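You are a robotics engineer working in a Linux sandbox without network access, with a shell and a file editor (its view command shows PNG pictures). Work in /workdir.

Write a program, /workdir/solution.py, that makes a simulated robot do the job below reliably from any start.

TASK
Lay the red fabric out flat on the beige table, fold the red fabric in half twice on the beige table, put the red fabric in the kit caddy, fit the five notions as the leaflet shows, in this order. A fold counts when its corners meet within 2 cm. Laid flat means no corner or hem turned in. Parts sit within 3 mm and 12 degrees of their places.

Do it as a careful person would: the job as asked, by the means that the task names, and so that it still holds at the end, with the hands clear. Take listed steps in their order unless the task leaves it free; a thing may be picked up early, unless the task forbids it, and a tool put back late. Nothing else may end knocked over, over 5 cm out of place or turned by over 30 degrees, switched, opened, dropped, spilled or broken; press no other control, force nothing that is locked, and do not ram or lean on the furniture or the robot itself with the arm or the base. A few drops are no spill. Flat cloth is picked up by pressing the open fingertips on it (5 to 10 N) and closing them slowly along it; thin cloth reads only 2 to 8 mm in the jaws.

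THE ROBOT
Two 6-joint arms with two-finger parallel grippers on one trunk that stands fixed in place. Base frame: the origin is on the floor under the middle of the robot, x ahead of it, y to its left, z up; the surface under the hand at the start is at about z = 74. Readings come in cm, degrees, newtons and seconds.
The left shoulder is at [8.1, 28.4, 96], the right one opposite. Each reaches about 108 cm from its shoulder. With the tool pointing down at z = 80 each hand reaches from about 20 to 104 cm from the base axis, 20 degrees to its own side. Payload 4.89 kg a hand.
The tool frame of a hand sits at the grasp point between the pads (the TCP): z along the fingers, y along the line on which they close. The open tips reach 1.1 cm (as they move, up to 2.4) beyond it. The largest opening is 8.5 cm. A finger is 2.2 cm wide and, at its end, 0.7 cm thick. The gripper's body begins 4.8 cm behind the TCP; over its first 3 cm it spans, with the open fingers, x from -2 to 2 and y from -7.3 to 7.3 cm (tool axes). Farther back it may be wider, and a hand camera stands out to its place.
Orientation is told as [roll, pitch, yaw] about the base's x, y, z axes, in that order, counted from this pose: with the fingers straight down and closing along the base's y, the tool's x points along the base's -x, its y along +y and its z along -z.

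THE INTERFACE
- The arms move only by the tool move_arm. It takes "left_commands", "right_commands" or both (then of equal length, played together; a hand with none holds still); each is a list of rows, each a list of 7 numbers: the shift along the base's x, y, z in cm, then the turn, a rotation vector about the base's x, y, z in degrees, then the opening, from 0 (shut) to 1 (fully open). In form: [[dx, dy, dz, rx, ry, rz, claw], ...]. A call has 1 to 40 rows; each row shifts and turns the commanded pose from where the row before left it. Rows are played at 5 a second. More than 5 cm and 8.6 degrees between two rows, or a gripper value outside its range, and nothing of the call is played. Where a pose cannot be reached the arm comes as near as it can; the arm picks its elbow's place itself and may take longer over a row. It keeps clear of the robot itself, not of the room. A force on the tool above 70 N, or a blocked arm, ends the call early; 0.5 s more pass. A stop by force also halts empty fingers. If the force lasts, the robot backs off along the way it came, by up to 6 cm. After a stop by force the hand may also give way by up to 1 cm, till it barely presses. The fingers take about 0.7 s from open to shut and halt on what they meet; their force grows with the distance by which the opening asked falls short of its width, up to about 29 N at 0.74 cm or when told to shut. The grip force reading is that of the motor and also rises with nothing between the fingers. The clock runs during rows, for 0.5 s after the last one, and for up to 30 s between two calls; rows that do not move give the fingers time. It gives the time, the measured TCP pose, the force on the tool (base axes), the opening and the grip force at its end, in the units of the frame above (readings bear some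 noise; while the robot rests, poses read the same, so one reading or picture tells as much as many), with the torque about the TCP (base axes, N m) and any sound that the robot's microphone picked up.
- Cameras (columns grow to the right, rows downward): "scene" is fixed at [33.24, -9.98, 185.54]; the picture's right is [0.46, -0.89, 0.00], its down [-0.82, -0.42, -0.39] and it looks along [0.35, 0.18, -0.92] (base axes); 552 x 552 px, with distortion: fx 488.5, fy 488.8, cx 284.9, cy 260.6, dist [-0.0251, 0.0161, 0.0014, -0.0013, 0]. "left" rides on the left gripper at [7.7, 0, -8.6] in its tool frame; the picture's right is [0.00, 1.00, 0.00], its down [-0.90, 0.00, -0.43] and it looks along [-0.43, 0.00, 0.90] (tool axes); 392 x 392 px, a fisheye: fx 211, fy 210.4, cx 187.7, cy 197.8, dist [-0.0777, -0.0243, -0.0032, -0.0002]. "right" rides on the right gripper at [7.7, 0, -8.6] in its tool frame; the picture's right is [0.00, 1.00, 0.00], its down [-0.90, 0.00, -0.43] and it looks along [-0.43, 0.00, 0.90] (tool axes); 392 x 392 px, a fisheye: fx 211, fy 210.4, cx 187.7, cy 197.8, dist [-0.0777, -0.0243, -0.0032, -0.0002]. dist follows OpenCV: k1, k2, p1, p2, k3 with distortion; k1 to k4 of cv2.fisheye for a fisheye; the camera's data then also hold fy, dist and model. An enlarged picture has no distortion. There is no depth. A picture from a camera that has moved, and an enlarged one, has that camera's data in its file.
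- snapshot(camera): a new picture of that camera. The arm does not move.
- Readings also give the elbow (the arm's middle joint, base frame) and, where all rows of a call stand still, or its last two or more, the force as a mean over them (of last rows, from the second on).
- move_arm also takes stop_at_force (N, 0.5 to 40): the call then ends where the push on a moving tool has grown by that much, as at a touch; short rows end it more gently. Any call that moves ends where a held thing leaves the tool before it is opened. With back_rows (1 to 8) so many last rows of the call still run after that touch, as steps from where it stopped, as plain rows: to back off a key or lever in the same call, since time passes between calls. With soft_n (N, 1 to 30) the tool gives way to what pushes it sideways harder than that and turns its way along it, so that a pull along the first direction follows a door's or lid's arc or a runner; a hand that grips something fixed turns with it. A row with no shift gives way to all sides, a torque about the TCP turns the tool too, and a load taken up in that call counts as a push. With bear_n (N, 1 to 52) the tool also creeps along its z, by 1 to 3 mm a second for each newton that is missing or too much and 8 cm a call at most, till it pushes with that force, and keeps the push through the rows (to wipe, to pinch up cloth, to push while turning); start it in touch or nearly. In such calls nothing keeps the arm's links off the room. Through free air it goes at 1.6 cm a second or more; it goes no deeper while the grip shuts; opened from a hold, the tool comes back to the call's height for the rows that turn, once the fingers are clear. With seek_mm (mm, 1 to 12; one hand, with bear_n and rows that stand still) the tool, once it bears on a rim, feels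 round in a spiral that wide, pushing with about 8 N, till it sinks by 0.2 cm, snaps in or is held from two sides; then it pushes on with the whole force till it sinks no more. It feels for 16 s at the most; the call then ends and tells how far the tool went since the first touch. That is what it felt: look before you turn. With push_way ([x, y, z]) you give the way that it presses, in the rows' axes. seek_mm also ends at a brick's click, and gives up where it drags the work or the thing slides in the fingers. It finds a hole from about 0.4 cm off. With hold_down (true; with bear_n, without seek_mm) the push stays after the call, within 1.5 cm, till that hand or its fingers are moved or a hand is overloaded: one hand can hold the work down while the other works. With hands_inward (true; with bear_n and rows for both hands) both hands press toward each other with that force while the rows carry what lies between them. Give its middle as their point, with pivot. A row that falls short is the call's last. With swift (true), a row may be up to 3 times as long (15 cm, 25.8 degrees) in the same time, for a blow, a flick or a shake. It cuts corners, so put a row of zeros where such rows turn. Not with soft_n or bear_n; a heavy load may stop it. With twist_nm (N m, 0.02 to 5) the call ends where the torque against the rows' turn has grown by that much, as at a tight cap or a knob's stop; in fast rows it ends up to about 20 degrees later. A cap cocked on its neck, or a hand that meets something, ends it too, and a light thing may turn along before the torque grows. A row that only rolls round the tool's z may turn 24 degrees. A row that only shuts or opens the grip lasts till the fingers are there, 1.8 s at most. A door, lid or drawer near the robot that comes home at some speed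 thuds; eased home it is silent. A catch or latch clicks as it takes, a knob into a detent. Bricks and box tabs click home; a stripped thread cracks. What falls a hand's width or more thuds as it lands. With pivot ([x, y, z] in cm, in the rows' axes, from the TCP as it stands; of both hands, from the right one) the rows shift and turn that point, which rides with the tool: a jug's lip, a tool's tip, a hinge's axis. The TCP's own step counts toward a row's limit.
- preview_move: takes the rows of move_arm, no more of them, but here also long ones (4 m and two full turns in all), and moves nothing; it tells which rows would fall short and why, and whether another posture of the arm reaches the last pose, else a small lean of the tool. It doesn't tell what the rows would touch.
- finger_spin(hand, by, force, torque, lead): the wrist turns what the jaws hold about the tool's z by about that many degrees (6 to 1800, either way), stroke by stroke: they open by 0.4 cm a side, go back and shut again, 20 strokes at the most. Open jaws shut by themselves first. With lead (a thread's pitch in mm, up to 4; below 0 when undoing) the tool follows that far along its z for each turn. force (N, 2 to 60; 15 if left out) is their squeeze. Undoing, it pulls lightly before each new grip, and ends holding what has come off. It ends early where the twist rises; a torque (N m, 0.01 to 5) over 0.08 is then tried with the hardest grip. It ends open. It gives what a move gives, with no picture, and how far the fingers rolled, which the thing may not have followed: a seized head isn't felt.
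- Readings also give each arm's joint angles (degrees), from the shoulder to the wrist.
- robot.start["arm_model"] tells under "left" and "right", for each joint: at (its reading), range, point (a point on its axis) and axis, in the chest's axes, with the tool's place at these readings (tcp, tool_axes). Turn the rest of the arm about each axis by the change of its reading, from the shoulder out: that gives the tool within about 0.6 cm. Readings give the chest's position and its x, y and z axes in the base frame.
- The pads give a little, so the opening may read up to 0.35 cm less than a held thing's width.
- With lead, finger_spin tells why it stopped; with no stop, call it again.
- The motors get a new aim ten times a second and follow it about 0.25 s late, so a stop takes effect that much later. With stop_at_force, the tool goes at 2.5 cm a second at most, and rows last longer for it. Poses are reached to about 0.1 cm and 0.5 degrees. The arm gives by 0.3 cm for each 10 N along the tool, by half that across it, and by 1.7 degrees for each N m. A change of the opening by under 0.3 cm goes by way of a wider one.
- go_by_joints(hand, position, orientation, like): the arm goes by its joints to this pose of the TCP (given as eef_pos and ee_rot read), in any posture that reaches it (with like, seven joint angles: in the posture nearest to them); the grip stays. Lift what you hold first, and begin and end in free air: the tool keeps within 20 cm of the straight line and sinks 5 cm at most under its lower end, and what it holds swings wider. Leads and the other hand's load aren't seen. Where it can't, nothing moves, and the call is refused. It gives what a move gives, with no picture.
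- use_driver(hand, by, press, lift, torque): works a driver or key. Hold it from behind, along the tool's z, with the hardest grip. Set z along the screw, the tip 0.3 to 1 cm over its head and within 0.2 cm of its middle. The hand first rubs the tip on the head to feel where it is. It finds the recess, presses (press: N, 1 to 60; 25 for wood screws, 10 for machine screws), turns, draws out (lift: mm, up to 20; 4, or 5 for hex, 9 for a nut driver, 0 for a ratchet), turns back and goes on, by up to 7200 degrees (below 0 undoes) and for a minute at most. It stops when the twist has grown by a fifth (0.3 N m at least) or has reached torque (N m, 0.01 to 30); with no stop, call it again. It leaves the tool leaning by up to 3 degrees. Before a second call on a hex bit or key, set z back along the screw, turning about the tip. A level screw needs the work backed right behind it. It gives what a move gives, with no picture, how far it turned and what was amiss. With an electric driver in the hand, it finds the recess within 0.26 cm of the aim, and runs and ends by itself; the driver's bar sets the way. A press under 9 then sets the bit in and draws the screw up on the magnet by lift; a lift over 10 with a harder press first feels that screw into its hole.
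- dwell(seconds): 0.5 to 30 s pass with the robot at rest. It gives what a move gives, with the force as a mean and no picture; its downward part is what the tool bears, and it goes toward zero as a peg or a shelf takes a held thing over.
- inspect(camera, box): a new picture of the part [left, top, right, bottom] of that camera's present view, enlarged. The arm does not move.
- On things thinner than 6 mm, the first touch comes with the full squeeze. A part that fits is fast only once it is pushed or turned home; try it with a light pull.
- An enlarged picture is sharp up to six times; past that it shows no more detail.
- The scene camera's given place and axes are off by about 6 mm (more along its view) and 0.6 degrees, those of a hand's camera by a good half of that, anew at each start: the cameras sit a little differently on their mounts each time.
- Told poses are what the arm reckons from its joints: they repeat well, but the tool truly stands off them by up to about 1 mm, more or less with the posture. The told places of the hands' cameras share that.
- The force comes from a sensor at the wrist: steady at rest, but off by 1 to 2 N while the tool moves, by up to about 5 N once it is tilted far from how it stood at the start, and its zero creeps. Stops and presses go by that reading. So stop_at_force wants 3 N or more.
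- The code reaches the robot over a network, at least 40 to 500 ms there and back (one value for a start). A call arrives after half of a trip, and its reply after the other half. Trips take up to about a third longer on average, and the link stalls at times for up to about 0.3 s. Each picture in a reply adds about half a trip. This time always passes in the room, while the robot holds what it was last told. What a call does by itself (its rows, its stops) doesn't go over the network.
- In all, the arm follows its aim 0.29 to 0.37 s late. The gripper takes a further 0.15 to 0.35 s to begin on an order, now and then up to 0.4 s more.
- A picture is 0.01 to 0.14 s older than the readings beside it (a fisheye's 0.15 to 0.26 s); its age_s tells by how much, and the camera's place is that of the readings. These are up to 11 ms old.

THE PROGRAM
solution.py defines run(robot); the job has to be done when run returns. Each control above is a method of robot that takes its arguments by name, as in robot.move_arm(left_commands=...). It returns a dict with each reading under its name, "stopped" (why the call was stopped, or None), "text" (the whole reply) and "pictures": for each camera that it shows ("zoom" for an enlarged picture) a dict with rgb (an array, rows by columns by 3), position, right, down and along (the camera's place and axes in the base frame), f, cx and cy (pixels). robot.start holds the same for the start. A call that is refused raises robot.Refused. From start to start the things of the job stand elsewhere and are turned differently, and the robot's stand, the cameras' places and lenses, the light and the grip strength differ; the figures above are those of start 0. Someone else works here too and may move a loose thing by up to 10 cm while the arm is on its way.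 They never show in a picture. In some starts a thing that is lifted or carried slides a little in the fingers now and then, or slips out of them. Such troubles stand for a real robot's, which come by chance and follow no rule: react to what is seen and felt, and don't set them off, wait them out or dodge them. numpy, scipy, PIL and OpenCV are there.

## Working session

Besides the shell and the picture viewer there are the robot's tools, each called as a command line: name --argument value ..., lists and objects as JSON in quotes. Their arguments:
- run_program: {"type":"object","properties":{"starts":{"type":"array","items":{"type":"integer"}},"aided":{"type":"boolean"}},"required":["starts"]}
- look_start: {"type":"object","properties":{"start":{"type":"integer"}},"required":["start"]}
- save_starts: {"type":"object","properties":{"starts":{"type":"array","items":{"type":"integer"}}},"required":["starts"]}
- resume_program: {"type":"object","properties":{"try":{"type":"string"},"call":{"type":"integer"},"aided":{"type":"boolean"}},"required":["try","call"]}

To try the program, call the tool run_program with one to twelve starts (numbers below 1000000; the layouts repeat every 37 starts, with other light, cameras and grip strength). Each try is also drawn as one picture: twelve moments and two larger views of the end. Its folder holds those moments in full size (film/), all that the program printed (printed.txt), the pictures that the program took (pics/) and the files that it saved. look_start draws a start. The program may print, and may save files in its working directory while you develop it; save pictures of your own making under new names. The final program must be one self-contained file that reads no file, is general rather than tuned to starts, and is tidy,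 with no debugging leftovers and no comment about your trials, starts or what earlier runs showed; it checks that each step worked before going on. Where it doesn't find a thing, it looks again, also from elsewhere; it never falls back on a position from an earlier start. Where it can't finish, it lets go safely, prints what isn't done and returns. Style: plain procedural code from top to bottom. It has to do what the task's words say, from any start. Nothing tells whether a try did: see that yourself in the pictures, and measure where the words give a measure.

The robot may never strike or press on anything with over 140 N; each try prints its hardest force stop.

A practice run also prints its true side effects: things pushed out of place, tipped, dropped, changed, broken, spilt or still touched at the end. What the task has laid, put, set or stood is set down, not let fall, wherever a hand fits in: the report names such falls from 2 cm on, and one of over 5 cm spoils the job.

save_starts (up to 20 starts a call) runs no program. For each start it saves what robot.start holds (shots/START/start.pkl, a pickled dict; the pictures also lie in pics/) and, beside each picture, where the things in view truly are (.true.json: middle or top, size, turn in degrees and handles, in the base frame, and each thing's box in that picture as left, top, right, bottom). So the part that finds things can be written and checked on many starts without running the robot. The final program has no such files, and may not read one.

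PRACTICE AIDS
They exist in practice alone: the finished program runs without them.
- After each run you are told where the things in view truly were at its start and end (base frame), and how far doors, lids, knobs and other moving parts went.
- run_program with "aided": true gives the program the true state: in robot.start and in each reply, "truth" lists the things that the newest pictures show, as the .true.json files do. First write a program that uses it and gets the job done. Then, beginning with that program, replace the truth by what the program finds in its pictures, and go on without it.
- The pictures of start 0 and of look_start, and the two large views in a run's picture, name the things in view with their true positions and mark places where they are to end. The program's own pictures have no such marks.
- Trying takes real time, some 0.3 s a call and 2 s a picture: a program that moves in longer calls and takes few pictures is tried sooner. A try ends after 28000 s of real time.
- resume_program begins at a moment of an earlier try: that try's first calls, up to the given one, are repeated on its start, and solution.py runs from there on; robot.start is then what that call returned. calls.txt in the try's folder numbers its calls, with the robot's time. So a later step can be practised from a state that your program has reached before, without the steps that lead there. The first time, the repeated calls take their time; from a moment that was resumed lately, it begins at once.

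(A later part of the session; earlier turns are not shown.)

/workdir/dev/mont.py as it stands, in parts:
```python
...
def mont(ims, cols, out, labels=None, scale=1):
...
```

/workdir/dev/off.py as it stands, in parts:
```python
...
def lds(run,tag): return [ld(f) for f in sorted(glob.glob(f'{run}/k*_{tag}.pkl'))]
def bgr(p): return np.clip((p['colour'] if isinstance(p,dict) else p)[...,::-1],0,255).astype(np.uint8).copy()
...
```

```bash
cd /workdir && cat src/d_spread.py
```

```text
# ---------------------------------------------------------------- seeing the fabric

LONG, SHORT = 46.0, 30.0
BLUR = 0.12  # how far the outline seen lies outside the true one
PRESS = 0.15  # how much deeper than a touch the fingertips go to press with about 6 N
LANE = 28.0  # from the table's right edge to the middle of the free part of its top


def on_table(x, y, height=0):
    """A point told from the table's front right corner."""
    return above(KNOWN["table"] + (x, y), height)


def other(hand):
    return HANDS[hand == "left"]


def rise(hand, height):
    """The waypoint that lifts a hand to at least that height."""
    return eased(hand, above(position(hand), max(position(hand)[2] - TABLE, height)), orientation(hand))


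def stand_by(hand):
    """The way that takes a hand up and out of the other one's view."""
    return [rise(hand, 16), (on_table(12, LANE + 7 + 43 * SIDE[hand], 30), rpy(), WIDE)]


def fabric_outline(picture, low, high, height):
    """The fabric's outline within a rectangle, counterclockwise with a point each 0.25 cm; or None."""
    points = grid(low, high, height, 0.1)
    red, green, blue = cv2.split(cv2.GaussianBlur(sample(picture, picture["rgb"], points), (0, 0), 1))
    pink = ((red + blue) / 2 - green > 0.035 * red + 2) & (red > blue)
    patch = largest_patch(ndimage.binary_opening(pink, iterations=2)).astype(np.uint8)
    patch = cv2.morphologyEx(patch, cv2.MORPH_CLOSE, cv2.getStructuringElement(cv2.MORPH_ELLIPSE, (35, 35)))
    contours, _ = cv2.findContours(patch, cv2.RETR_EXTERNAL, cv2.CHAIN_APPROX_NONE)
    if not contours or cv2.contourArea(contours[0]) < 60 / 0.1 ** 2:
        return None
    line = ndimage.gaussian_filter1d(points[0, 0, :2] + 0.1 * contours[0][:, 0, ::-1], 1.5, 0, mode="wrap")
    run = np.concatenate([[0], np.cumsum(np.linalg.norm(np.diff(line, axis=0), axis=1))])
    return np.column_stack([np.interp(np.arange(0, run[-1], 0.25), run, values) for values in line.T])


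def look_at_fabric():
    """The fabric's outline, seen from over the table; from elsewhere too if it is missing or washed out."""
    seen = []
    for hand, y in (("right", LANE - 2), ("left", LANE + 8), ("right", LANE - 15)):
        move({other(hand): stand_by(other(hand)), hand: [rise(hand, 16)]})
        hover(hand, on_table(22, y, 30), rpy())
        picture = snapshot(hand)
        line = fabric_outline(picture, on_table(-8, -8), on_table(48, 66), 0.3)
        if line is not None:
            rim = sample(picture, picture["rgb"][..., 0], np.array([[above(point, 0.3) for point in line]]))
            seen.append((np.mean(rim > 253), line))
            if seen[-1][0] < 0.1 or len(seen) > 1:
                break
    if not seen:
        raise RuntimeError("the fabric wasn't found")
    return min(seen, key=lambda view: view[0])[1]


def area_of(line):
    return cv2.contourArea(line.astype(np.float32))


def box_of(line, along):
    """The rectangle that fits an outline: middle, and direction, length and width of the axis nearest along."""
    chords = (np.roll(line, -24, 0) - line) @ [1, 1j]
    turn = wrap(np.degrees(np.angle(np.sum(chords ** 4))) / 4, 90, along)
    axes = np.array([heading(turn), heading(turn + 90)])
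    low, high = np.transpose([(np.median(values[values < values.min() + 2]), np.median(values[values > values.max() - 2]))
                              for values in axes @ line.T])
    return (low + high) / 2 @ axes, turn, *(high - low - 2 * BLUR)


def tips_of(line):
    """Where an outline comes to a point: place, direction into the fabric and angle between the two edges."""
    def edges(near, far):
        ahead, behind = (np.roll(line, way * far, 0) - np.roll(line, way * near, 0) for way in (-1, 1))
        first, last = (np.degrees(np.arctan2(edge[:, 1], edge[:, 0])) for edge in (ahead, behind))
        return first, (last - first) % 360

    _, bend = edges(0, 10)
    first, angle = edges(2, 16)
    sharpest = (bend == ndimage.minimum_filter1d(bend, 17, mode="wrap")) & (bend < 150)
    return [dict(place=line[index], inward=first[index] + angle[index] / 2, angle=angle[index])
            for index in np.flatnonzero(sharpest)]


def outermost_tip(line, hand):
    """The tip that stands out most on that hand's side, the sharper the better."""
    return max(tips_of(line), key=lambda tip: SIDE[hand] * tip["place"][1] - max(tip["angle"] - 95, 0) / 6)


def square_tips(line, within):
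    return [tip for tip in tips_of(line) if abs(tip["angle"] - 90) < within]


def long_hem(line, way):
    """The two corners, by hand, of the long hem that lies free farthest along x (way 1) or against it (-1)."""
    def along_edge(tip, far):
        return abs(abs(wrap(angle_of(far["place"] - tip["place"]) - tip["inward"])) - 45) < 25

    tips = sorted(square_tips(line, 32), key=lambda tip: -tip["place"][1])
    hems = [dict(left=left, right=right) for index, left in enumerate(tips) for right in tips[index + 1:]
            if -4.5 < length(left["place"] - right["place"]) - LONG < 1.2
            and along_edge(left, right) and along_edge(right, left)
            and min(left["place"][0], right["place"][0]) > KNOWN["table"][0] - 0.5]
    return max(hems, key=lambda hem: way * (hem["left"]["place"] + hem["right"]["place"])[0], default=None)


def free_far_hem(line):
    """The far long hem, if it lies free and the fabric lies spread behind it."""
    hem = long_hem(line, 1)
    behind = hem and all(end["place"][0] > line[:, 0].mean() for end in hem.values())
    return behind and area_of(line) > 0.55 * LONG * SHORT and hem


def straight_hem(line, way):
    """Like long_hem, for fabric that lies open: told from its sides, since a corner may be bent up."""
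    middle, turn, deep, wide = box_of(line, 0)
    return {hand: dict(place=placed([*middle, turn], [way * deep / 2, side * wide / 2, 0])[:2],
                       inward=turn + angle_of((-way, -side))) for hand, side in SIDE.items()}


def heap_points(line):
    """Points that lie well inside the fabric's outline."""
    points = grid(line.min(0), line.max(0), 0, 1).reshape(-1, 3)[:, :2]
    return [point for point in points if cv2.pointPolygonTest(line.astype(np.float32), point.tolist(), True) > 3.5]


# ---------------------------------------------------------------- laying the fabric flat

def within_reach(hand, place, turned):
    return length(place + 24 * turned.apply(UP) - (6, 42 * SIDE[hand], 94)) < 89


def eased(hand, place, turned):
    """A waypoint whose tool leans outward just enough for the arm to reach it."""
    for tilt in range(0, 61, 3):
        leaning = lean(outward(hand, place), tilt, 0) * turned
        if within_reach(hand, place, leaning):
            break
    return place, leaning


def touch_down(hand, spots, yaw, gap):
    """Bring both fingertips down on the fabric at the first spot, leaning so as to reach the others too."""
    if length((position(other(hand)) - above(spots[0], 0))[:2]) < 36 and position(other(hand))[2] > TABLE + 8:
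        if not holds_fabric(other(hand)):
            move({other(hand): stand_by(other(hand))})
    for yaw, tilt in [(way, tilt) for way in (yaw, outward(hand, spots[0])) for tilt in range(0, 41, 4)]:
        turned = lean(wrap(yaw, 180, outward(hand, spots[0])), tilt, yaw)
        back = tip_reach(gap) * turned.apply(UP) + 1.1 * np.sin(np.radians(tilt)) * UP
        if all(within_reach(hand, above(spot, 5) + back, turned) for spot in spots):
            move({hand: [rise(hand, 14), (*eased(hand, above(spots[0], 12) + back, turned), gap),
                         (above(spots[0], 5) + back, turned), above(spots[0], 1.4) + back]}, rest=1)
            return move({hand: [above(spots[0], -0.8) + back]}, step=0.25, stop_at_force=4)
    return False


def holds_fabric(hand):
    return 0.06 < opening(hand) < 2


def pinch(hand, tip, inset=1.85):
    """Pinch a tip of the fabric up from the table. Tells whether the jaws hold it."""
    gaps = np.linspace(4, 0, 9)
    yaw = wrap(tip["inward"], 180, -90 * SIDE[hand])
    if not touch_down(hand, [tip["place"] + inset * heading(tip["inward"])], yaw, gaps[0]):
        return False
    pressed, turned = position(hand) - (PRESS + tip_reach(gaps[0])) * UP, orientation(hand)
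    move({hand: [(pressed + tip_reach(gap) * UP, rpy(yaw=2 * (gaps[0] - gap)) * turned, gap) for gap in gaps]}, rest=4)
    move({hand: [position(hand) + 0.3 * UP, (), (), position(hand) + 3 * UP]}, step=1.5)
    return holds_fabric(hand)


def shake(hands, swing):
    """Shake the hanging fabric back and forth, so that its folds fall out."""
    rows = [[share * swing, 0, 0, 0, 0, 0, 0] for share in (0.5, -1, 0, 1, 0, -1, 0, 1, 0, -0.5, 0, 0, 0, 0)]
    KNOWN["readings"] = KNOWN["robot"].move_arm(swift=True, **{hand + "_commands": rows for hand in hands})


def release_fabric(hands):
    """Lower what the hands hold of the fabric to the table, open them and lift them off."""
    hands = list(filter(holds_fabric, hands))
    if hands:
        places = {hand: np.clip(position(hand), on_table(10, 5, 4), on_table(32, 52, 4)) for hand in hands}
        move({hand: [rise(hand, 5), eased(hand, places[hand], orientation(hand)), (None, None, 4.0)]
              for hand in hands}, step=3, rest=4)
        move({hand: [rise(hand, 14)] for hand in hands}, step=2)


def trail(hand):
    """Let the fabric hang from one hand, then draw it aside so that its lowest tip trails on the table."""
    side = SIDE[hand]

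    def waypoint(y, height):
        return eased(hand, on_table(19, LANE + side * y, height), lean(-25 * side, 0.6 * height, -90 * side))

    move({hand: [rise(hand, 15), waypoint(3, 35), waypoint(3, 62)]})
    shake([hand], 9)
    for across in (-10, -5, 0):
        ways = {hand: [waypoint(across, 58), waypoint(across + 3, 53), waypoint(10, 46), waypoint(28, 39),
                       waypoint(34 - 4 * side, 30)]}
        if reachable(ways):
            break
    move(ways, step=3)
    return holds_fabric(hand)


def look_past_holder(hand):
    """The fabric's outline as this hand sees it while the other one holds on; or None."""
    move({hand: [rise(hand, 14)]})
    hover(hand, on_table(20, LANE + 13 * SIDE[hand], 26), rpy())
    return fabric_outline(snapshot(hand), on_table(-2, -2), on_table(46, 60), 0.3)


def pinch_next(hand, choose):
    """While the other hand holds on, look at the fabric and pinch the tip that choose picks from its outline."""
    for inset in (1.85, 2.25, 2.65):
        line = look_past_holder(hand)
        tip = line is not None and choose(line, hand)
        if not tip or not holds_fabric(other(hand)):
            return False
        if pinch(hand, tip, inset):
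            return True
    return False


def hem_end(line, hand):
    """Of the two corners that trail behind a diagonal, at best the one that a long hem joins to the other hand."""
    held = position(other(hand))[:2]
    tips = [tip for tip in square_tips(line, 20) if tip["place"][0] < held[0] - 10 and length(tip["place"] - held) > 24]
    return min(tips, key=lambda tip: (length(tip["place"] - held) < 31, tip["place"][0]), default=None)


def held_apart(span, yaw, *way):
    """Waypoints of the two hands as they carry the fabric between them through pairs of x and height."""
    return {hand: [eased(hand, on_table(x, LANE + side * span / 2, height), rpy(yaw=-yaw * side)) for x, height in way]
            for hand, side in SIDE.items()}


def hang_between_hands(span, yaw):
    """Lift the fabric by two tips and draw it nearly taut. Gives the distance between the hands, or 0."""
    slack = min(length(position("left") - position("right")) - 2, span - 7)
    move({hand: [rise(hand, 24)] for hand in HANDS})
    move(held_apart(slack, yaw, (14, 36)), rest=2)
    if move(held_apart(span, yaw, (14, 36)), step=0.4, stop_at_force=3.5):
        span = length(position("left") - position("right")) - 1
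        move(held_apart(span, yaw, (14, 36)))
    return span if all(map(holds_fabric, HANDS)) else 0


def shake_loose(hand, span):
    """Shake the fabric with its held hem nearly upright, so that no flap stays draped over that hem."""
    side, lower = SIDE[hand], other(hand)
    move({hand: [eased(hand, on_table(14, LANE + 0.2 * side * span, 62), lean(-25 * side, 35, -90 * side))],
          lower: [eased(lower, on_table(14, LANE - 0.25 * side * span, 62 - 0.75 * span),
                        lean(90 * side, 45, 90 * side))]})
    shake(HANDS, 9)
    move(held_apart(span - 4, 90, (14, 40)))


def let_hem_fall(hand):
    away = position(hand) + (-1, 3 * SIDE[hand], 2)
    move({hand: [(None, None, 3.0)]}, rest=4)
    move({hand: [away]}, step=0.8)
    move({hand: [rise(hand, 14)]}, step=2.5)


def lay_over_edge(hand):
    """Draw the fabric by a long hem toward the robot and let that hem hang free over the table's edge.

    The hand named lets go only once the other one has seen the fabric lie open.
    """
    span = hang_between_hands(LONG - 3, 45)
    if span > LONG - 9:
        shake(HANDS, 8)
        move(held_apart(span, 45, (36, 35), (34, 31), (24, 27), (12, 20), (3, 9), (-0.5, 4), (-1.5, 2.7)), step=2)
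        let_hem_fall(other(hand))
        line = look_past_holder(other(hand))
        if line is not None and free_far_hem(line):
            let_hem_fall(hand)


def take_hem_end(hand):
    """While the other hand holds a corner, get the far end of that corner's long hem into this one.

    This hand first takes the corner that hangs lowest. Laid down by the diagonal between the hands, the
    fabric shows its other two corners, and it changes over to one of them. Tells whether both hands hold on.
    """
    span = trail(other(hand)) and pinch_next(hand, outermost_tip) and hang_between_hands(np.hypot(LONG, SHORT) - 6, 90)
    if not span:
        return False
    shake(HANDS, 8)
    move(held_apart(span, 90, (-3, 32), (-3, 18), (9, 7), (29, 5)), step=3)
    release_fabric([hand])
    span = pinch_next(hand, hem_end) and hang_between_hands(LONG - 4, 90)
    if span:
        shake_loose(hand, span)
    return all(map(holds_fabric, HANDS))


def open_out(line, hand):
    """Take the fabric up and try to lay it down open, its near hem over the table's edge."""
    hem = area_of(line) > 0.7 * LONG * SHORT and long_hem(line, -1)
    if pinch(hand, hem[hand] if hem else outermost_tip(line, hand)) and hem and pinch(other(hand), hem[other(hand)]):
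        lay_over_edge(hand)
    for _ in range(5):
        hand = other(hand) if holds_fabric(hand) else hand
        if not holds_fabric(other(hand)):
            return
        move({hand: [(None, None, WIDE), (), (), *stand_by(hand)]})
        if take_hem_end(hand):
            lay_over_edge(hand)


def slide(strokes, gap, turn):
    """Press on the fabric and slide it, turning it by an angle. strokes gives each hand's place, goal and yaw."""
    if not all(touch_down(hand, (place, goal), yaw, gap) for hand, (place, goal, yaw) in strokes.items()):
        raise RuntimeError("the fabric lies out of reach")
    ways = {}
    for hand, (place, goal, _) in strokes.items():
        pressed = position(hand) - PRESS * UP
        ways[hand] = [pressed, (pressed + [*(goal[:2] - place[:2]), 0], rpy(yaw=turn) * orientation(hand))]
    move(ways, step=0.8, turn=5, rest=1)
    move({hand: [position(hand) + 4 * UP] for hand in strokes}, step=2)


def slide_hem(hem, x, way):
    """Draw the near (way -1) or far (1) hem by both its ends till it lies square at x from the table's edge."""
    askew = angle_of(hem["left"]["place"] - hem["right"]["place"]) - 90
    strokes = {}
    for hand in reversed(HANDS):
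        inset = np.array([-3.6 * way, -2.0 * SIDE[hand], 0])
        strokes[hand] = (placed([*hem[hand]["place"], askew], inset),
                         on_table(x, LANE + SIDE[hand] * LONG / 2) + inset, -45 * SIDE[hand])
    slide(strokes, 0, -askew)


def touch_corner(hand, corner):
    """Set the shut fingers on the fabric near a corner. Gives the stroke from there to the corner, or None."""
    spots = [above(corner["place"] + inset * heading(corner["inward"]), 0) for inset in (4.2, 1.2)]
    return spots[1] - spots[0] if touch_down(hand, spots, wrap(corner["inward"] + 90, 180), 0) else None


def iron(hand, corner):
    """Stroke a corner outward and press it down. The hand stays on it."""
    stroke = touch_corner(hand, corner)
    if stroke is not None:
        first, last = position(hand), position(hand) + stroke
        move({hand: [first + 0.35 * UP, (), last + 0.35 * UP, (), last - PRESS * UP]}, step=0.5, rest=3)


def iron_hems(line, ways):
    """Iron the corners of the far (way 1) or near (-1) hem, the other hand holding the fabric down meanwhile."""
    touch_corner("left", straight_hem(line, 1)["left"])
    for way in ways:
        for hand in reversed(HANDS):
            iron(hand, straight_hem(line, way)[hand])


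def lies_open(line):
    _, turn, deep, wide = box_of(line, 0)
    return abs(turn) < 20 and abs(deep - SHORT) < 1.5 and abs(wide - LONG) < 1.5 and area_of(line) > 0.98 * deep * wide


def lies_flat(line):
    """Whether the fabric lies open on the table and reaches into all four corners of its rectangle."""
    corners = [corner["place"] for way in (1, -1) for corner in straight_hem(line, way).values()]
    reached = all(np.linalg.norm(line - corner, axis=1).min() < 1.1 for corner in corners)
    return reached and lies_open(line) and np.all(line > KNOWN["table"])


def smooth_fabric():
    """If the fabric's far hem lies free, draw all of it onto the table by that hem. Gives the outline."""
    line = look_at_fabric()
    for _ in range(2):
        if not free_far_hem(line):
            break
        slide_hem(free_far_hem(line), SHORT + 2, 1)
        line = look_at_fabric()
        if lies_open(line):
            iron_hems(line, (1, -1))
            line = look_at_fabric()
        if lies_flat(line):
            break
    return line


def put_fabric_down():
    """Leave whatever the hands hold of the fabric lying on the table."""
    hands = list(filter(holds_fabric, HANDS))
    if len(hands) == 1:
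        trail(hands[0])
    release_fabric(hands)


def spread_fabric():
    """Lay the fabric out flat. Gives its outline."""
    for hand in ("right", "right", "left") * 4:
        try:
            line = smooth_fabric()
            if lies_flat(line):
                return line
            open_out(line, hand)
        except RuntimeError as trouble:
            print(f"Spreading the fabric anew, as {trouble}.")
        put_fabric_down()
    raise RuntimeError("the fabric wouldn't lie flat")
```

```bash
cd /workdir && cat src/e_fold.py src/f_run.py; cat dev/e.py; cat dev/shim.py
```

```text
# ---------------------------------------------------------------- folding and stowing the fabric

OVERHANG = 1.7  # how far a hem is slid over the table's edge, so that a finger gets under it


def hem_grip(point, inward, tilt, roll, gap=0.0, flip=-90):
    """The waypoint that puts the lower finger's inner tip on a point, the fingers tilted toward inward."""
    leaning = lean(inward, tilt, inward)
    turned = leaning * rpy(roll=roll) * rpy(yaw=flip)
    offset = leaning.apply([gap / 2, 0, 1.1 * abs(np.sin(np.radians(roll)))])
    return point + offset + tip_reach(gap) * turned.apply(UP), turned, gap


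def scoop_ways(edge, inward, tilt, roll, flip=-90):
    """Ways to a hem that juts over the table's edge: one brings a finger up under it, one shuts the jaws on it."""
    def waypoint(inside, height, gap=6.0):
        return hem_grip(above(edge[:2] + inside * heading(inward), height), inward, tilt, roll, gap, flip)

    under = [waypoint(*step) for step in ((-4, 3), (-3.6, -2.6), (-0.45, -2.8), (-0.45, -0.5), (-0.3, 0.5), (0.3, 0.75))]
    gaps = [*np.linspace(6, 0, 9), 0]
    return under, [(*waypoint(0.3, 0.75, before)[:2], gap) for before, gap in zip(gaps, gaps[1:])]


def scoop(ways):
    """Take hems from the table's edge along each hand's pair of ways; unless all hands hold, back out again."""
    move({hand: [rise(hand, 12), (under[0][0] + 6 * UP, *under[0][1:]), under[0]] for hand, (under, _) in ways.items()})
    move({hand: under for hand, (under, _) in ways.items()}, step=1, rest=1)
    move({hand: shut for hand, (_, shut) in ways.items()}, rest=3)
    if all(map(holds_fabric, ways)):
        return True
    move({hand: [*shut[::-1], (), (), under[0]] for hand, (under, shut) in ways.items()}, step=1)
    return False


def first_reachable(hand, plans):
    """Of some plans (scoop ways, then a further way), the first that the arm can follow."""
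    for (under, shut), way in plans:
        if reachable({hand: [rise(hand, 12), *under, (under[1][0] - 0.8, *under[1][1:]), shut[-1], *way]}):
            return (under, shut), way
    raise RuntimeError("the fabric lies out of reach")


def lay_hem_down(hands, inward):
    """Open the jaws a little and sweep on, so that the hem slips out and falls flat."""
    move({hand: [(None, None, 2.1)] for hand in hands}, rest=3)
    ways = {}
    for hand in hands:
        beyond = position(hand) + [*(4 * heading(inward)), 0.7]
        ways[hand] = [eased(hand, place, orientation(hand)) for place in (beyond, beyond + 5 * UP)]
    move(ways, step=1)


def hem_turn(end, landing, side, tilt, back, roll):
    """The plan to scoop up the near hem close to its end and to turn it over in an arc till it is at landing."""
    y = end - side * (3.2 - 1.2 * np.tan(np.radians(roll)))
    arc = []
    for share in np.linspace(0, 1, 11)[1:]:
        point = on_table(0.3 + (landing - 0.3) * np.sin(np.pi / 2 * share) ** 2, y, 0.8 + 10.5 * np.sin(np.pi * share))
        arc.append(hem_grip(point, 0, tilt - (tilt + back) * share, roll * side, flip=-90 * side))
    return scoop_ways(on_table(0, y), 0, tilt, roll * side, -90 * side), arc


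def fold_lengthwise(line):
    """Fold the near long hem onto the far one. Gives the fabric's outline afterward."""
    deep = box_of(line, 0)[2]
    slide_hem(straight_hem(line, -1), -OVERHANG, -1)
    line = look_at_fabric()
    move({hand: stand_by(hand) for hand in HANDS})
    plans = {}
    for hand, side in SIDE.items():
        corner = straight_hem(line, 1)[hand]["place"] - KNOWN["table"]
        overhang = deep - corner[0]
        if abs(overhang - OVERHANG) > 0.8:
            return line
        plans[hand] = first_reachable(hand, [
            hem_turn(corner[1], corner[0] - overhang - 1.3, side, tilt, back, roll)
            for tilt, back in ((45, 20), (38, 10), (30, 0)) for roll in (0, 15, -15, 30, -30, 45)])
    if scoop({hand: plan[0] for hand, plan in plans.items()}):
        move({hand: plan[1] for hand, plan in plans.items()}, step=1.5, rest=1)
        lay_hem_down(HANDS, 0)
        iron_hems(look_at_fabric(), [1])
    return look_at_fabric()


def fold_crosswise(line):
    """Fold the strip's right end onto its left end. Gives the fabric's outline afterward."""
    middle, turn, long, _ = box_of(line, 90)
    goal = above((middle[0], KNOWN["table"][1] + 3.8 - OVERHANG), 0)
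    slide({"right": (middle + (3.8 - long / 2) * heading(turn), goal, turn)}, WIDE, 90 - turn)
    line = look_at_fabric()
    middle, turn, long, _ = box_of(line, 90)
    end = middle + long / 2 * heading(turn)
    lying = (end[1] - KNOWN["table"][1]) / heading(turn)[1]
    if abs(long - lying - OVERHANG) > 0.8:
        return line
    move({"left": stand_by("left")})
    edge, landing = end - lying * heading(turn), lying - OVERHANG - 1.5
    peel = [(2, 4, 55), (8, 7, 55), (22, 9, 55), (landing - 5.4, 6, 55), (landing - 1.4, 3.5, 55),
            (landing, 1.6, 50), (landing, 1.55, 12), (landing, 1.5, -25)]
    ways, way = first_reachable("right", [
        (scoop_ways(edge, turn, 55, roll),
         [hem_grip(above(edge + inside * heading(turn), height), turn, tilt, roll) for inside, height, tilt in peel])
        for roll in (0, -15, -30, 15, -45)])
    if scoop({"right": ways}):
        move({"right": way}, step=1.5, rest=1)
        lay_hem_down(["right"], turn)
        iron("left", straight_hem(look_at_fabric(), 1)["left"])
    return look_at_fabric()


def has_size(line, long, wide):
    """Whether the fabric's layers lie on each other: it covers a rectangle of that size and hardly more."""
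    turn = box_of(line, 90)[1]
    excess = np.ptp(line @ np.transpose([heading(turn), heading(turn + 90)]), axis=0) - (long, wide)
    return -1.5 < excess[0] < 1.7 and -1.2 < excess[1] < 1.5 and area_of(line) > 0.9 * long * wide


def fold_fabric():
    """Lay the fabric flat and fold it in half twice, beginning anew if a fold is untidy. Gives its outline."""
    for _ in range(5):
        line = fold_lengthwise(spread_fabric())
        for _ in range(3):
            if has_size(line, LONG, SHORT / 2):
                line = fold_crosswise(line)
                if has_size(line, LONG / 2, SHORT / 2):
                    return line
    raise RuntimeError("the folds wouldn't come out even")


def take_packet(line, open_end):
    """Turn the packet's open end over the table's edge and grip all its layers. Gives its way into the tray."""
    middle, turn, long, _ = box_of(line, open_end)
    slide({"left": (middle + (long / 2 - 9) * heading(turn), on_table(8 - OVERHANG, LANE + 14), turn - 270)},
          WIDE, 180 - turn)
    middle, turn, _, _ = box_of(look_at_fabric(), 0)
    move({"right": stand_by("right")})
    edge = middle + (KNOWN["table"][0] - middle[0]) / heading(turn)[0] * heading(turn)
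    lift = [(above(edge + (x, 0), height), turn, tilt) for x, height, tilt in ((2, 6, 30), (7, 16, 10), (17, 27, 0))]
    lay = [(placed(KNOWN["caddy"], above((TRAY_MIDDLE - 0.5, y), height)), KNOWN["caddy"][2] + 90, tilt)
           for y, height, tilt in ((11, 27, 0), (12, 21.5, 0), (8, 19, 5), (3, 16, 15), (-4, 9.5, 25), (-8, 2.2, 25))]
    ways, way = first_reachable("left", [
        (scoop_ways(edge, turn, 45, roll), [eased("left", *hem_grip(*pose, roll)[:2]) for pose in lift + lay])
        for roll in (0, 15, 30)])
    return way if scoop({"left": ways}) else None


def look_at_tray():
    """The outline of the fabric in and around the caddy, or None."""
    tray = placed(KNOWN["caddy"], above((TRAY_MIDDLE, 0), TRAY_FLOOR))
    move({"left": [rise("left", 16)]})
    hover("left", tray + (6, 0, 22), rpy())
    return fabric_outline(snapshot("left"), tray - (30, 25, 0), tray + (20, 30, 0), TRAY_FLOOR + 0.7)


def lies_in_tray(line):
    axes = np.transpose([heading(KNOWN["caddy"][2]), heading(KNOWN["caddy"][2] + 90)])
    inside = np.all(abs((line - KNOWN["caddy"][:2]) @ axes - (TRAY_MIDDLE, 0)) < (10.5, HALF_WIDTH))
    return inside and has_size(line, LONG / 2, SHORT / 2)


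def fetch_fabric():
    """Take fabric that lies badly in or by the caddy back to the free part of the table."""
    for inward in (-90, 0, -45):
        line = look_at_tray()
        if line is not None and pinch("left", dict(place=line.mean(0), inward=inward), inset=0):
            move({"left": [rise("left", 25), rise("left", 50)]}, step=2)
            move({"left": [eased("left", on_table(19, LANE, 50), orientation("left"))]}, step=2)
            return put_fabric_down()


def stow_packet(line):
    """Lay the folded fabric in the caddy's tray. Tells whether it lies there, still folded."""
    find_caddy()
    way = take_packet(line, 90) or take_packet(look_at_fabric(), 180) or take_packet(look_at_fabric(), 180)
    if not way:
        return False
    move({"left": way}, step=1.5, rest=1)
    move({"left": [(None, None, 2.1)]}, rest=3)
    back = heading(KNOWN["caddy"][2] - 90)
    move({"left": [position("left") + [*(far * back), up] for far, up in ((1.5, 0.7), (2.8, 3), (3, 10))]}, step=1)
    line = look_at_tray()
    return line is not None and lies_in_tray(line)


def put_fabric_away():
    for _ in range(3):
        if stow_packet(fold_fabric()):
            return
        fetch_fabric()
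    raise RuntimeError("the fabric wouldn't stay folded on its way into the tray")


# ---------------------------------------------------------------- the job

def get_ready():
    """Find the caddy, the table and the fabric, and make room for spreading it."""
    find_caddy(calibrate=True)
    KNOWN["mat"] = KNOWN["caddy"][1]
    move({"left": [(above(KNOWN["caddy"], 30), rpy())]})
    find_table()
    KNOWN["heap"] = heap_points(look_at_fabric())
    move({"right": stand_by("right")})
    clear_table()
    KNOWN["heap"] = []


def withdraw():
    """Set down whatever a hand still holds, and lift both hands clear."""
    for hand in HANDS:
        try:
            if KNOWN["gap"][hand] == 0 and opening(hand) > 0.06:
                move({hand: [above(position(hand), 3)]}, step=0.5, stop_at_force=4)
                move({hand: [(None, None, opening(hand) + 1.5)]}, rest=3)
            move({hand: [rise(hand, 25)]}, step=2)
        except (RuntimeError, KNOWN["robot"].Refused) as trouble:
            print(f"The {hand} hand isn't clear: {trouble}.")


def run(robot):
    begin(robot)
    to_do = ["lay the fabric flat, fold it twice, put it in the caddy", *(f"fit the {name}" for name in NOTIONS)]
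    try:
        get_ready()
        put_fabric_away()
        to_do.pop(0)
        for name in NOTIONS:
            fit_notion(name)
            to_do.pop(0)
        print("The fabric is folded and in the caddy, and the five notions are fitted.")
    except (RuntimeError, robot.Refused) as trouble:
        print(f"Stopped, as {trouble}. Not done: {', '.join(to_do)}.")
    withdraw()
CAP=1250
class Cap(Exception): pass
_oo=take_hem_end
def take_hem_end(h):
    if KNOWN['readings']['time_s']>CAP-400: raise Cap()
    return _oo(h)
_sf=spread_fabric
def spread_fabric():
    if KNOWN['readings']['time_s']>CAP-500: raise Cap()
    return _sf()
_sn=sight_notion
def sight_notion(n):
    r=_sn(n)
    if r and length(r[0][:2]-seat_of(n))<3: log('> seat',n.split()[0],np.array([length(r[0][:2]-seat_of(n)),r[0][2]-TABLE]),'-> ')
    return r
_lh=lay_hem_down
def lay_hem_down(hands,i):
    if len(hands)==2:
        for h in hands: keep('tip',close_up(h,position(h)-orientation(h).apply(UP),(3,3,1)))
    _lh(hands,i)
_mv=move
def move(ways,*a,**k):
    if list(ways)==['left'] and len(ways['left'])==9 and k.get('step')==1.5:
        w=ways['left']; _mv({'left':w[:4]},step=1.5)
        guarded(_mv,{'right':[(on_table(24,42,24),lean(90,55,90))]})
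        for part in (w[4:6],w[6:8],w[8:]):
            keep('hang',close_up('right',position('left')-6*UP,(8,1,7))); _mv({'left':part},step=1.5)
        keep('hang',close_up('right',position('left'),(8,1,5))); return _mv({'right':stand_by('right')})
    return _mv(ways,*a,**k)
def experiment(robot):
    c0=np.array(true('red fabric')['centre'][:2])
    get_ready()
    guarded(put_fabric_away)
    if length(c0-(64.7,-17.1))<0.3: guarded(fetch_fabric); look_at_fabric()
    for n in NOTIONS:
        if KNOWN['readings']['time_s']<CAP: guarded(fit_notion,n)
    withdraw()

# ---- development shim
import time, pickle, builtins
DBG={'truth':{}, 't0':time.time(),'n':0,'pics':[]}
def log(*a):
    with open('log.txt','a') as f: builtins.print(*[np.round(x,2).tolist() if isinstance(x,(np.ndarray,float)) else x for x in a],file=f)
class Spy:
    def __init__(s,r): s.r=r; s.start=r.start; s.Refused=r.Refused; s.note(r.start)
    def note(s,r):
        for t in r.get('truth') or []: DBG['truth'][t['name']+('' if 'centre' in t else ' top')]=t
    def __getattr__(s,n):
        def call(**k):
            r=getattr(s.r,n)(**k); s.note(r); DBG['n']+=1
            if n=='move_arm':
                ex=[l[:150] for l in r['text'].split('\n') if not l.startswith(('left_','right_','chest','time_s','left joints','right joints'))]
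                log('  #%d t=%.0f'%(DBG['n'],r['time_s']),*['%s%d %s %s F%s o%.2f'%(h[0],len(k[h+'_commands']),r[h+'_eef_pos'],r[h+'_ee_rot'],r[h+'_contact_force'],r[h+'_opening']) for h in HANDS if h+'_commands' in k],*ex)
            if n=='preview_move' and 'fall short' in r['text']: log('  preview',r['text'][:170].replace('\n',' | '))
            for p in (r.get('pictures') or {}).values():
                p['truth']=dict(DBG['truth']); p['call']=DBG['n']; p['hand']=k.get('camera')
            return r
        return call
def true(n):
    for k,t in DBG['truth'].items():
        if n in k and (k.endswith(' top')==n.endswith(' top')): return t
def keep(tag,pic,**more):
    q={k:v for k,v in pic.items() if k!='colour'}; q.update(more,tag=tag,cast=KNOWN['cast'].get(pic.get('hand')),known={k:KNOWN.get(k) for k in('table','caddy')})
    pickle.dump(q,open('k%03d_%s.pkl'%(pic.get('call',0),tag),'wb')); return pic
def cloth_truth(tag='',hand=None):
    if hand:
        if not DBG['truth']: return
        KNOWN['robot'].snapshot(camera=hand); C=np.array(true('red fabric')['own_corners']); d=np.linalg.norm(C-position(hand)+[0,0,2.4],axis=1); log(tag,'corner',d.argmin(),d.min()); return
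    t=true('red fabric')
    if t:
        C=np.array(t['own_corners']); log('TRUE',tag,t['own_corners'],' '.join('%d%d:%.1f'%(i,j,np.linalg.norm(C[i]-C[j])) for i,j in((3,0),(2,1),(3,2),(0,1),(3,1),(0,2))),t['lies_open'],t['top_z'])
        return C

_run=run
def run(robot):
    import traceback
    try:
        spy=Spy(robot)
        if len(spy.start.get('pictures') or {})<3: spy.start=dict(spy.start,pictures={h:spy.snapshot(camera=h)['pictures'][h] for h in HANDS})
        begin(spy); experiment(KNOWN['robot'])
    except Exception: log(traceback.format_exc()); builtins.print('EXC')
    log('real',time.time()-DBG['t0'],'sim',KNOWN['readings']['time_s'])
_fo=fabric_outline
def fabric_outline(picture,*a,**k):
    line=_fo(picture,*a,**k); keep('fab',picture,line=line); cloth_truth('look#%d area %.0f'%(DBG['n'],area_of(line) if line is not None else 0)); return line
def brief(x):
    if isinstance(x,np.ndarray): return np.round(x,2).tolist() if x.size<7 else '..'
    if isinstance(x,(float,np.floating)): return round(float(x),2)
    if isinstance(x,(tuple,list)): return [brief(v) for v in x] if len(x)<5 else '..'
    if isinstance(x,dict): return {k:brief(v) for k,v in x.items()} if len(x)<4 else '..'
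    if isinstance(x,Rotation): return np.round(x.as_euler('xyz',degrees=True)).tolist()
    if isinstance(x,np.bool_): return bool(x)
    return x
def traced(name,after=None):
    f=globals()[name]
    def g(*a,**k):
        r=f(*a,**k); more=''
        try: more=brief(after(r,*a)) if after else ''
        except Exception as e: more='-'
        log('>',name,'#%d t%.0f'%(DBG['n'],KNOWN['readings']['time_s']),*[brief(x) for x in a],'->',brief(r),more); return r
    globals()[name]=g
def _size(r,line,*a):
    t=box_of(line,90)[1]; return [np.ptp(line@np.transpose([heading(t),heading(t+90)]),axis=0),box_of(line,90)[1:],area_of(line)]
def _tn(r,name,*a): t=true(name); return [r[0]-t['centre'],t['tilt']]
for n in 'pinch hang_between_hands take_hem_end sits_in_seat scoop set_aside stand_up fit_notion lies_in_tray'.split(): traced(n)
traced('has_size',_size); traced('spread_fabric',lambda r:box_of(r,0)); traced('sight_notion',lambda r,n:[*_tn(r,n),KNOWN['lying'][n]])
traced('plan_grip'); traced('insert',lambda r,n,h:[position('left')[2]-TABLE-h,opening('left')])
traced('find_caddy',lambda r,*a:KNOWN['caddy']-[*true('kit caddy')['centre'][:2],0])
def state():
    log('STATE',repr({k:({a:np.round(b,3).tolist() for a,b in KNOWN[k].items()} if isinstance(KNOWN[k],dict) else np.round(KNOWN[k],3).tolist()) for k in('table','caddy','mat','mount','places','cast')}))
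traced('get_ready',lambda r:state())
def restore(start):
    for k,v in STATES[start].items(): KNOWN[k]={a:np.array(b) for a,b in v.items()} if isinstance(v,dict) else np.array(v)
    for h in HANDS:
        if opening(h)<1.2: KNOWN['gap'][h]=0
def guarded(f,*a):
    import traceback
    try: return f(*a)
    except Exception:
        log(traceback.format_exc()); builtins.print('EXC'); withdraw()
```

```bash
cd /workdir && cat dev/off.py dev/mont.py dev/fab.py dev/z.py dev/zc.py dev/fo.py; ls runs/037_start16 | grep -E "hang|tip"
```

```text
import sys,glob,pickle,os
sys.path.insert(0,'/workdir/dev')
from mont import mont
for f in sorted(glob.glob('/workdir/src/*.py')): exec(compile(open(f).read(),f,'exec'))
np.set_printoptions(precision=2,suppress=True,linewidth=200)
def ld(f):
    p=pickle.load(open(f,'rb')); p['colour']=(p['rgb']/p['cast']).astype(np.float32); p['file']=f; return p
def lds(run,tag): return [ld(f) for f in sorted(glob.glob(f'{run}/k*_{tag}.pkl'))]
def bgr(p): return np.clip((p['colour'] if isinstance(p,dict) else p)[...,::-1],0,255).astype(np.uint8).copy()
def tr(p,n):
    for k,t in p['truth'].items():
        if n in k and (k.endswith(' top')==n.endswith(' top')): return t
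RUNS=sorted(glob.glob('/workdir/runs/02[34]_*'))
import sys, cv2, numpy as np
def mont(ims, cols, out, labels=None, scale=1):
    ims=[cv2.resize(i,None,fx=scale,fy=scale,interpolation=cv2.INTER_AREA if scale<1 else cv2.INTER_CUBIC) if scale!=1 else i.copy() for i in ims]
    h=max(i.shape[0] for i in ims); w=max(i.shape[1] for i in ims)
    rows=(len(ims)+cols-1)//cols
    M=np.zeros((rows*h,cols*w,3),np.uint8)
    for k,i in enumerate(ims):
        if i.ndim==2: i=cv2.cvtColor(i,cv2.COLOR_GRAY2BGR)
        if labels: cv2.putText(i,str(labels[k]),(4,16),0,0.5,(0,255,0),1,cv2.LINE_AA)
        M[k//cols*h:k//cols*h+i.shape[0],k%cols*w:k%cols*w+i.shape[1]]=i
    cv2.imwrite(out,M)
if __name__=='__main__':
    out,cols,scale=sys.argv[1],int(sys.argv[2]),float(sys.argv[3])
    fs=sys.argv[4:]
    mont([cv2.imread(f) for f in fs],cols,out,[ '/'.join(f.replace('/pics','').split('/')[-2:]) for f in fs],scale)
from t1 import *
# usage: fab.py cols scale run:from:to ...
cols,sc=int(sys.argv[1]),float(sys.argv[2])
ims=[];lab=[]
for a in sys.argv[3:]:
    r,lo,hi=a.split(':'); r='runs/'+r
    for p in sorted(lds(r,'fab'),key=lambda p:p['call']):
        if int(lo)<=p['call']<=int(hi):
            T=np.array(p['known']['table']); ims.append(draw(p,p['line'],T,sc)[:int(48*sc)]); lab.append(r.split('start')[-1]+' #%d'%p['call'])
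mont(ims,cols,'v/a.png',lab)
from off import *
ims=[];lab=[]
for a in sys.argv[2:]:
    r,n=a.split(':'); p=ld(glob.glob(f'runs/{r}/k{int(n):03d}_fab.pkl')[0]); t=tr(p,'red fabric'); c=p['line'].mean(0)
    pts=grid(c-15,c+15,t['centre'][2]-74,0.1); im=bgr(sample(p,p['colour'],pts))
    for i,q in enumerate(t['own_corners']): cv2.circle(im,tuple(int(v) for v in ((np.array(q[:2])-(c-15))*10)[::-1]),2,(0,255,0),1)
    ims.append(im); lab.append(a[4:])
mont(ims,int(sys.argv[1]),'v/a.png',lab)
from off import *
# zc.py cols run:call:corner
ims=[];lab=[]
for a in sys.argv[2:]:
    r,n,k=a.split(':'); p=ld(glob.glob(f'runs/{r}/k{int(n):03d}_fab.pkl')[0]); t=tr(p,'red fabric'); c=np.array(t['own_corners'][int(k)][:2])
    pts=grid(c-(16,9),c+(4,9),0.3,0.06); im=bgr(sample(p,p['colour'],pts))
    for i,q in enumerate(t['own_corners']): cv2.circle(im,tuple(int(v) for v in ((np.array(q[:2])-(c-(16,9)))/0.06)[::-1]),2,(0,255,0),1)
    ims.append(im); lab.append(a[4:])
mont(ims,int(sys.argv[1]),'v/a.png',lab)
import sys,re,glob,numpy as np
for r in sys.argv[1:]:
    L=open(r+'/log.txt').read().split('\n'); on=False; print('==',r); T=np.zeros(3)
    for l in L:
        if l.startswith('STATE'): T=np.array([*eval(l[6:])['table'],74])
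        if l.startswith('TRUE look'):
            C=np.array(eval(re.search(r'\[\[.*\]\]',l).group(0)))-T; last=l.split()[1][4:]+' '+' | '.join('%.1f %.1f %.1f'%tuple(c) for c in C)
            if on: print(last)
        if l.startswith('> spread_fabric'): on=True; print(last,l.split('..')[-1])
        if l.startswith('> pinch'): on=False
k279_tip.pkl
k280_tip.pkl
k356_hang.pkl
k358_hang.pkl
k360_hang.pkl
k362_hang.pkl
```

```bash
cd /workdir && cat > dev/hang.py <<'E'
from off import *
ims=[];lab=[]
tag=sys.argv[1]; cols=int(sys.argv[2]); S=int(sys.argv[3])
for r in sys.argv[4:]:
    for p in lds('runs/'+r,tag):
        ims.append(cv2.resize(bgr(p),(S,S),interpolation=cv2.INTER_AREA)); lab.append(r[4:]+' #%d'%p['call'])
mont(ims,cols,'v/a.png',lab)
E
python3 dev/hang.py hang 4 380 037_start16 037_start6 037_start8 037_start0; python3 dev/fo.py runs/037_start16 runs/037_start6 runs/037_start8 runs/037_start14 runs/037_start0
```

```text
== runs/037_start16
#257 32.1 5.2 0.4 | 32.6 50.7 1.0 | 3.0 51.4 0.3 | 2.5 5.7 0.1  [[76.27, -21.48], -0.69, 29.15, 45.4]
#267 27.7 5.1 0.4 | 27.6 50.5 1.0 | -1.8 50.8 -0.9 | -1.3 5.2 -1.3
#286 27.7 5.0 0.3 | 27.7 50.6 0.1 | 27.7 50.2 0.2 | 27.8 5.4 0.7
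#299 27.6 5.0 0.3 | 27.8 50.6 0.1 | 27.7 50.4 0.2 | 27.9 5.3 0.7
#307 27.4 -1.7 0.2 | 27.5 44.1 0.1 | 27.4 44.0 0.2 | 27.8 -1.3 0.6
#320 27.0 44.2 1.0 | 27.5 44.1 0.1 | 27.4 44.1 0.2 | 26.9 44.6 0.5
#328 27.0 44.2 0.7 | 27.5 44.1 0.1 | 27.4 44.1 0.2 | 27.0 44.6 0.4
#347 -2.2 49.7 0.3 | -1.8 50.1 -0.6 | -1.8 50.0 -0.4 | -2.5 49.8 -0.1
#370 24.4 64.1 1.7 | 26.3 65.1 1.1 | 24.5 63.6 1.1 | 24.5 63.9 1.3
== runs/037_start6
#384 32.4 5.1 0.1 | 32.1 50.8 0.1 | 2.6 50.5 0.1 | 2.9 5.1 0.8  [[61.17, -21.9], -0.03, 29.08, 45.26]
#394 27.6 5.2 0.1 | 27.5 50.8 0.1 | -1.8 50.8 -0.9 | -1.7 5.0 -0.8
#426 26.8 5.0 0.1 | 27.5 50.5 0.1 | 27.5 50.6 0.6 | 28.0 5.5 0.1
#439 26.8 5.0 0.1 | 27.6 50.5 0.1 | 27.5 50.8 0.5 | 28.0 5.5 0.1
#447 26.8 -1.5 -0.7 | 27.9 43.9 0.1 | 27.9 44.0 0.5 | 27.9 -1.4 -0.2
#460 26.4 44.1 1.3 | 27.9 43.9 0.1 | 27.9 44.0 0.3 | 27.7 44.4 0.9
#468 26.5 44.1 1.2 | 28.0 43.9 0.1 | 27.9 44.0 0.3 | 27.8 44.5 0.7
#486 -2.5 48.0 0.7 | -1.7 49.5 -0.8 | -2.1 49.5 -0.5 | -2.6 49.4 0.1
#508 25.4 64.3 3.7 | 26.5 65.3 1.1 | 24.4 64.2 3.1 | 24.4 64.0 3.3
== runs/037_start8
#164 31.7 4.9 0.1 | 32.1 50.5 0.1 | 2.3 50.2 0.1 | 2.1 4.6 0.7  [[60.7, -17.23], 0.1, 28.97, 45.43]
#174 27.4 5.0 0.1 | 28.1 50.6 0.1 | -1.8 50.6 0.0 | -2.2 5.0 0.0
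#178 27.4 5.0 0.1 | 28.1 50.6 0.1 | -1.8 50.6 0.0 | -2.2 5.0 0.0
#204 26.7 4.8 0.1 | 28.0 50.5 0.1 | 27.7 50.2 1.1 | 27.3 4.9 0.5
#217 26.7 4.8 0.1 | 28.0 50.5 0.1 | 27.8 50.3 0.6 | 27.7 5.0 0.1
#225 26.6 -1.9 -0.4 | 28.5 43.8 0.1 | 28.3 43.5 0.7 | 27.7 -1.8 -0.1
#238 26.7 44.1 0.4 | 28.6 43.7 0.1 | 28.4 43.5 0.5 | 27.9 44.2 0.6
#246 26.7 44.2 0.4 | 28.6 43.7 0.1 | 28.4 43.4 0.5 | 27.9 44.2 0.6
#264 -2.3 48.2 -0.2 | -1.5 49.9 -1.1 | -1.8 49.8 0.1 | -2.4 49.4 -0.1
#268 -2.3 48.2 -0.2 | -1.5 49.9 -1.1 | -1.8 49.8 0.1 | -2.4 49.4 -0.1
#290 25.3 64.2 3.0 | 28.7 66.5 1.2 | 24.2 64.1 2.5 | 24.5 64.2 3.3
#294 25.3 64.2 3.0 | 28.7 66.5 1.2 | 24.2 64.1 2.5 | 24.5 64.2 3.3
== runs/037_start14
#254 33.4 5.8 0.1 | 31.9 51.1 0.1 | 2.4 50.8 0.1 | 4.1 5.3 0.7  [[71.45, -21.42], 1.43, 29.21, 45.3]
#265 27.9 5.1 0.1 | 27.6 50.3 0.1 | -2.0 50.7 -0.2 | -1.6 5.1 0.5
#270 27.9 5.1 0.1 | 27.6 50.3 0.1 | -2.0 50.7 -0.2 | -1.6 5.1 0.5
#288 26.4 5.4 0.1 | 33.6 50.0 0.1 | 33.5 50.2 1.5 | 26.4 5.7 0.2
#293 26.4 5.4 0.1 | 33.6 50.0 0.1 | 33.5 50.2 1.5 | 26.4 5.7 0.2
#305 26.4 5.4 0.1 | 33.6 50.1 0.1 | 33.7 50.3 0.9 | 26.5 5.7 0.1
#310 26.4 5.4 0.1 | 33.6 50.1 0.1 | 33.7 50.3 0.9 | 26.5 5.7 0.1
#319 30.2 -1.4 -0.9 | 30.2 43.7 0.1 | 30.2 43.9 1.0 | 30.3 -1.4 -0.3
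#332 30.1 43.5 2.3 | 30.2 43.8 0.1 | 30.2 43.8 0.8 | 29.8 44.4 1.0
#337 30.1 43.5 2.3 | 30.2 43.8 0.1 | 30.2 43.8 0.8 | 29.8 44.4 1.0
#344 30.1 43.8 1.9 | 30.2 43.8 0.1 | 30.3 43.8 0.5 | 29.9 44.4 0.8
#349 30.1 43.8 1.9 | 30.2 43.8 0.1 | 30.3 43.8 0.5 | 29.9 44.4 0.8
#367 -2.4 49.3 1.2 | -1.4 49.2 -1.5 | -2.3 49.4 -0.4 | -2.9 49.1 -0.2
#372 -2.4 49.3 1.2 | -1.4 49.2 -1.5 | -2.3 49.4 -0.4 | -2.9 49.1 -0.2
#394 24.0 64.1 3.2 | 25.0 63.4 1.1 | 24.5 63.5 1.7 | 24.2 63.5 2.1
== runs/037_start0
#285 2.5 50.6 0.1 | 2.9 5.0 0.1 | 32.2 5.3 1.0 | 32.1 50.8 0.1  [[60.92, -11.87], 0.2, 29.39, 45.48]
#295 -1.5 50.6 -0.9 | -1.3 5.0 -0.9 | 27.8 5.3 1.0 | 27.9 50.8 0.1
#316 27.6 50.4 0.6 | 27.7 5.5 0.7 | 27.9 5.2 0.7 | 27.8 50.8 0.1
#329 27.6 50.5 0.2 | 27.7 5.4 0.7 | 27.9 5.1 0.7 | 27.8 50.9 0.1
#337 27.9 43.8 0.2 | 27.7 -1.3 0.6 | 27.8 -1.6 0.6 | 28.1 44.1 0.1
#350 28.0 43.8 0.2 | 27.6 44.7 0.1 | 27.8 44.3 0.2 | 28.1 44.2 0.1
#358 28.0 43.8 0.2 | 27.8 44.7 0.1 | 28.0 44.4 0.1 | 28.2 44.2 0.1
#376 -1.5 49.3 -0.2 | -2.3 49.1 -0.5 | -1.8 49.3 -0.3 | -1.6 49.4 -0.8
#398 24.5 64.1 1.3 | 24.3 64.2 1.2 | 24.3 64.4 1.3 | 24.5 63.9 1.1
```

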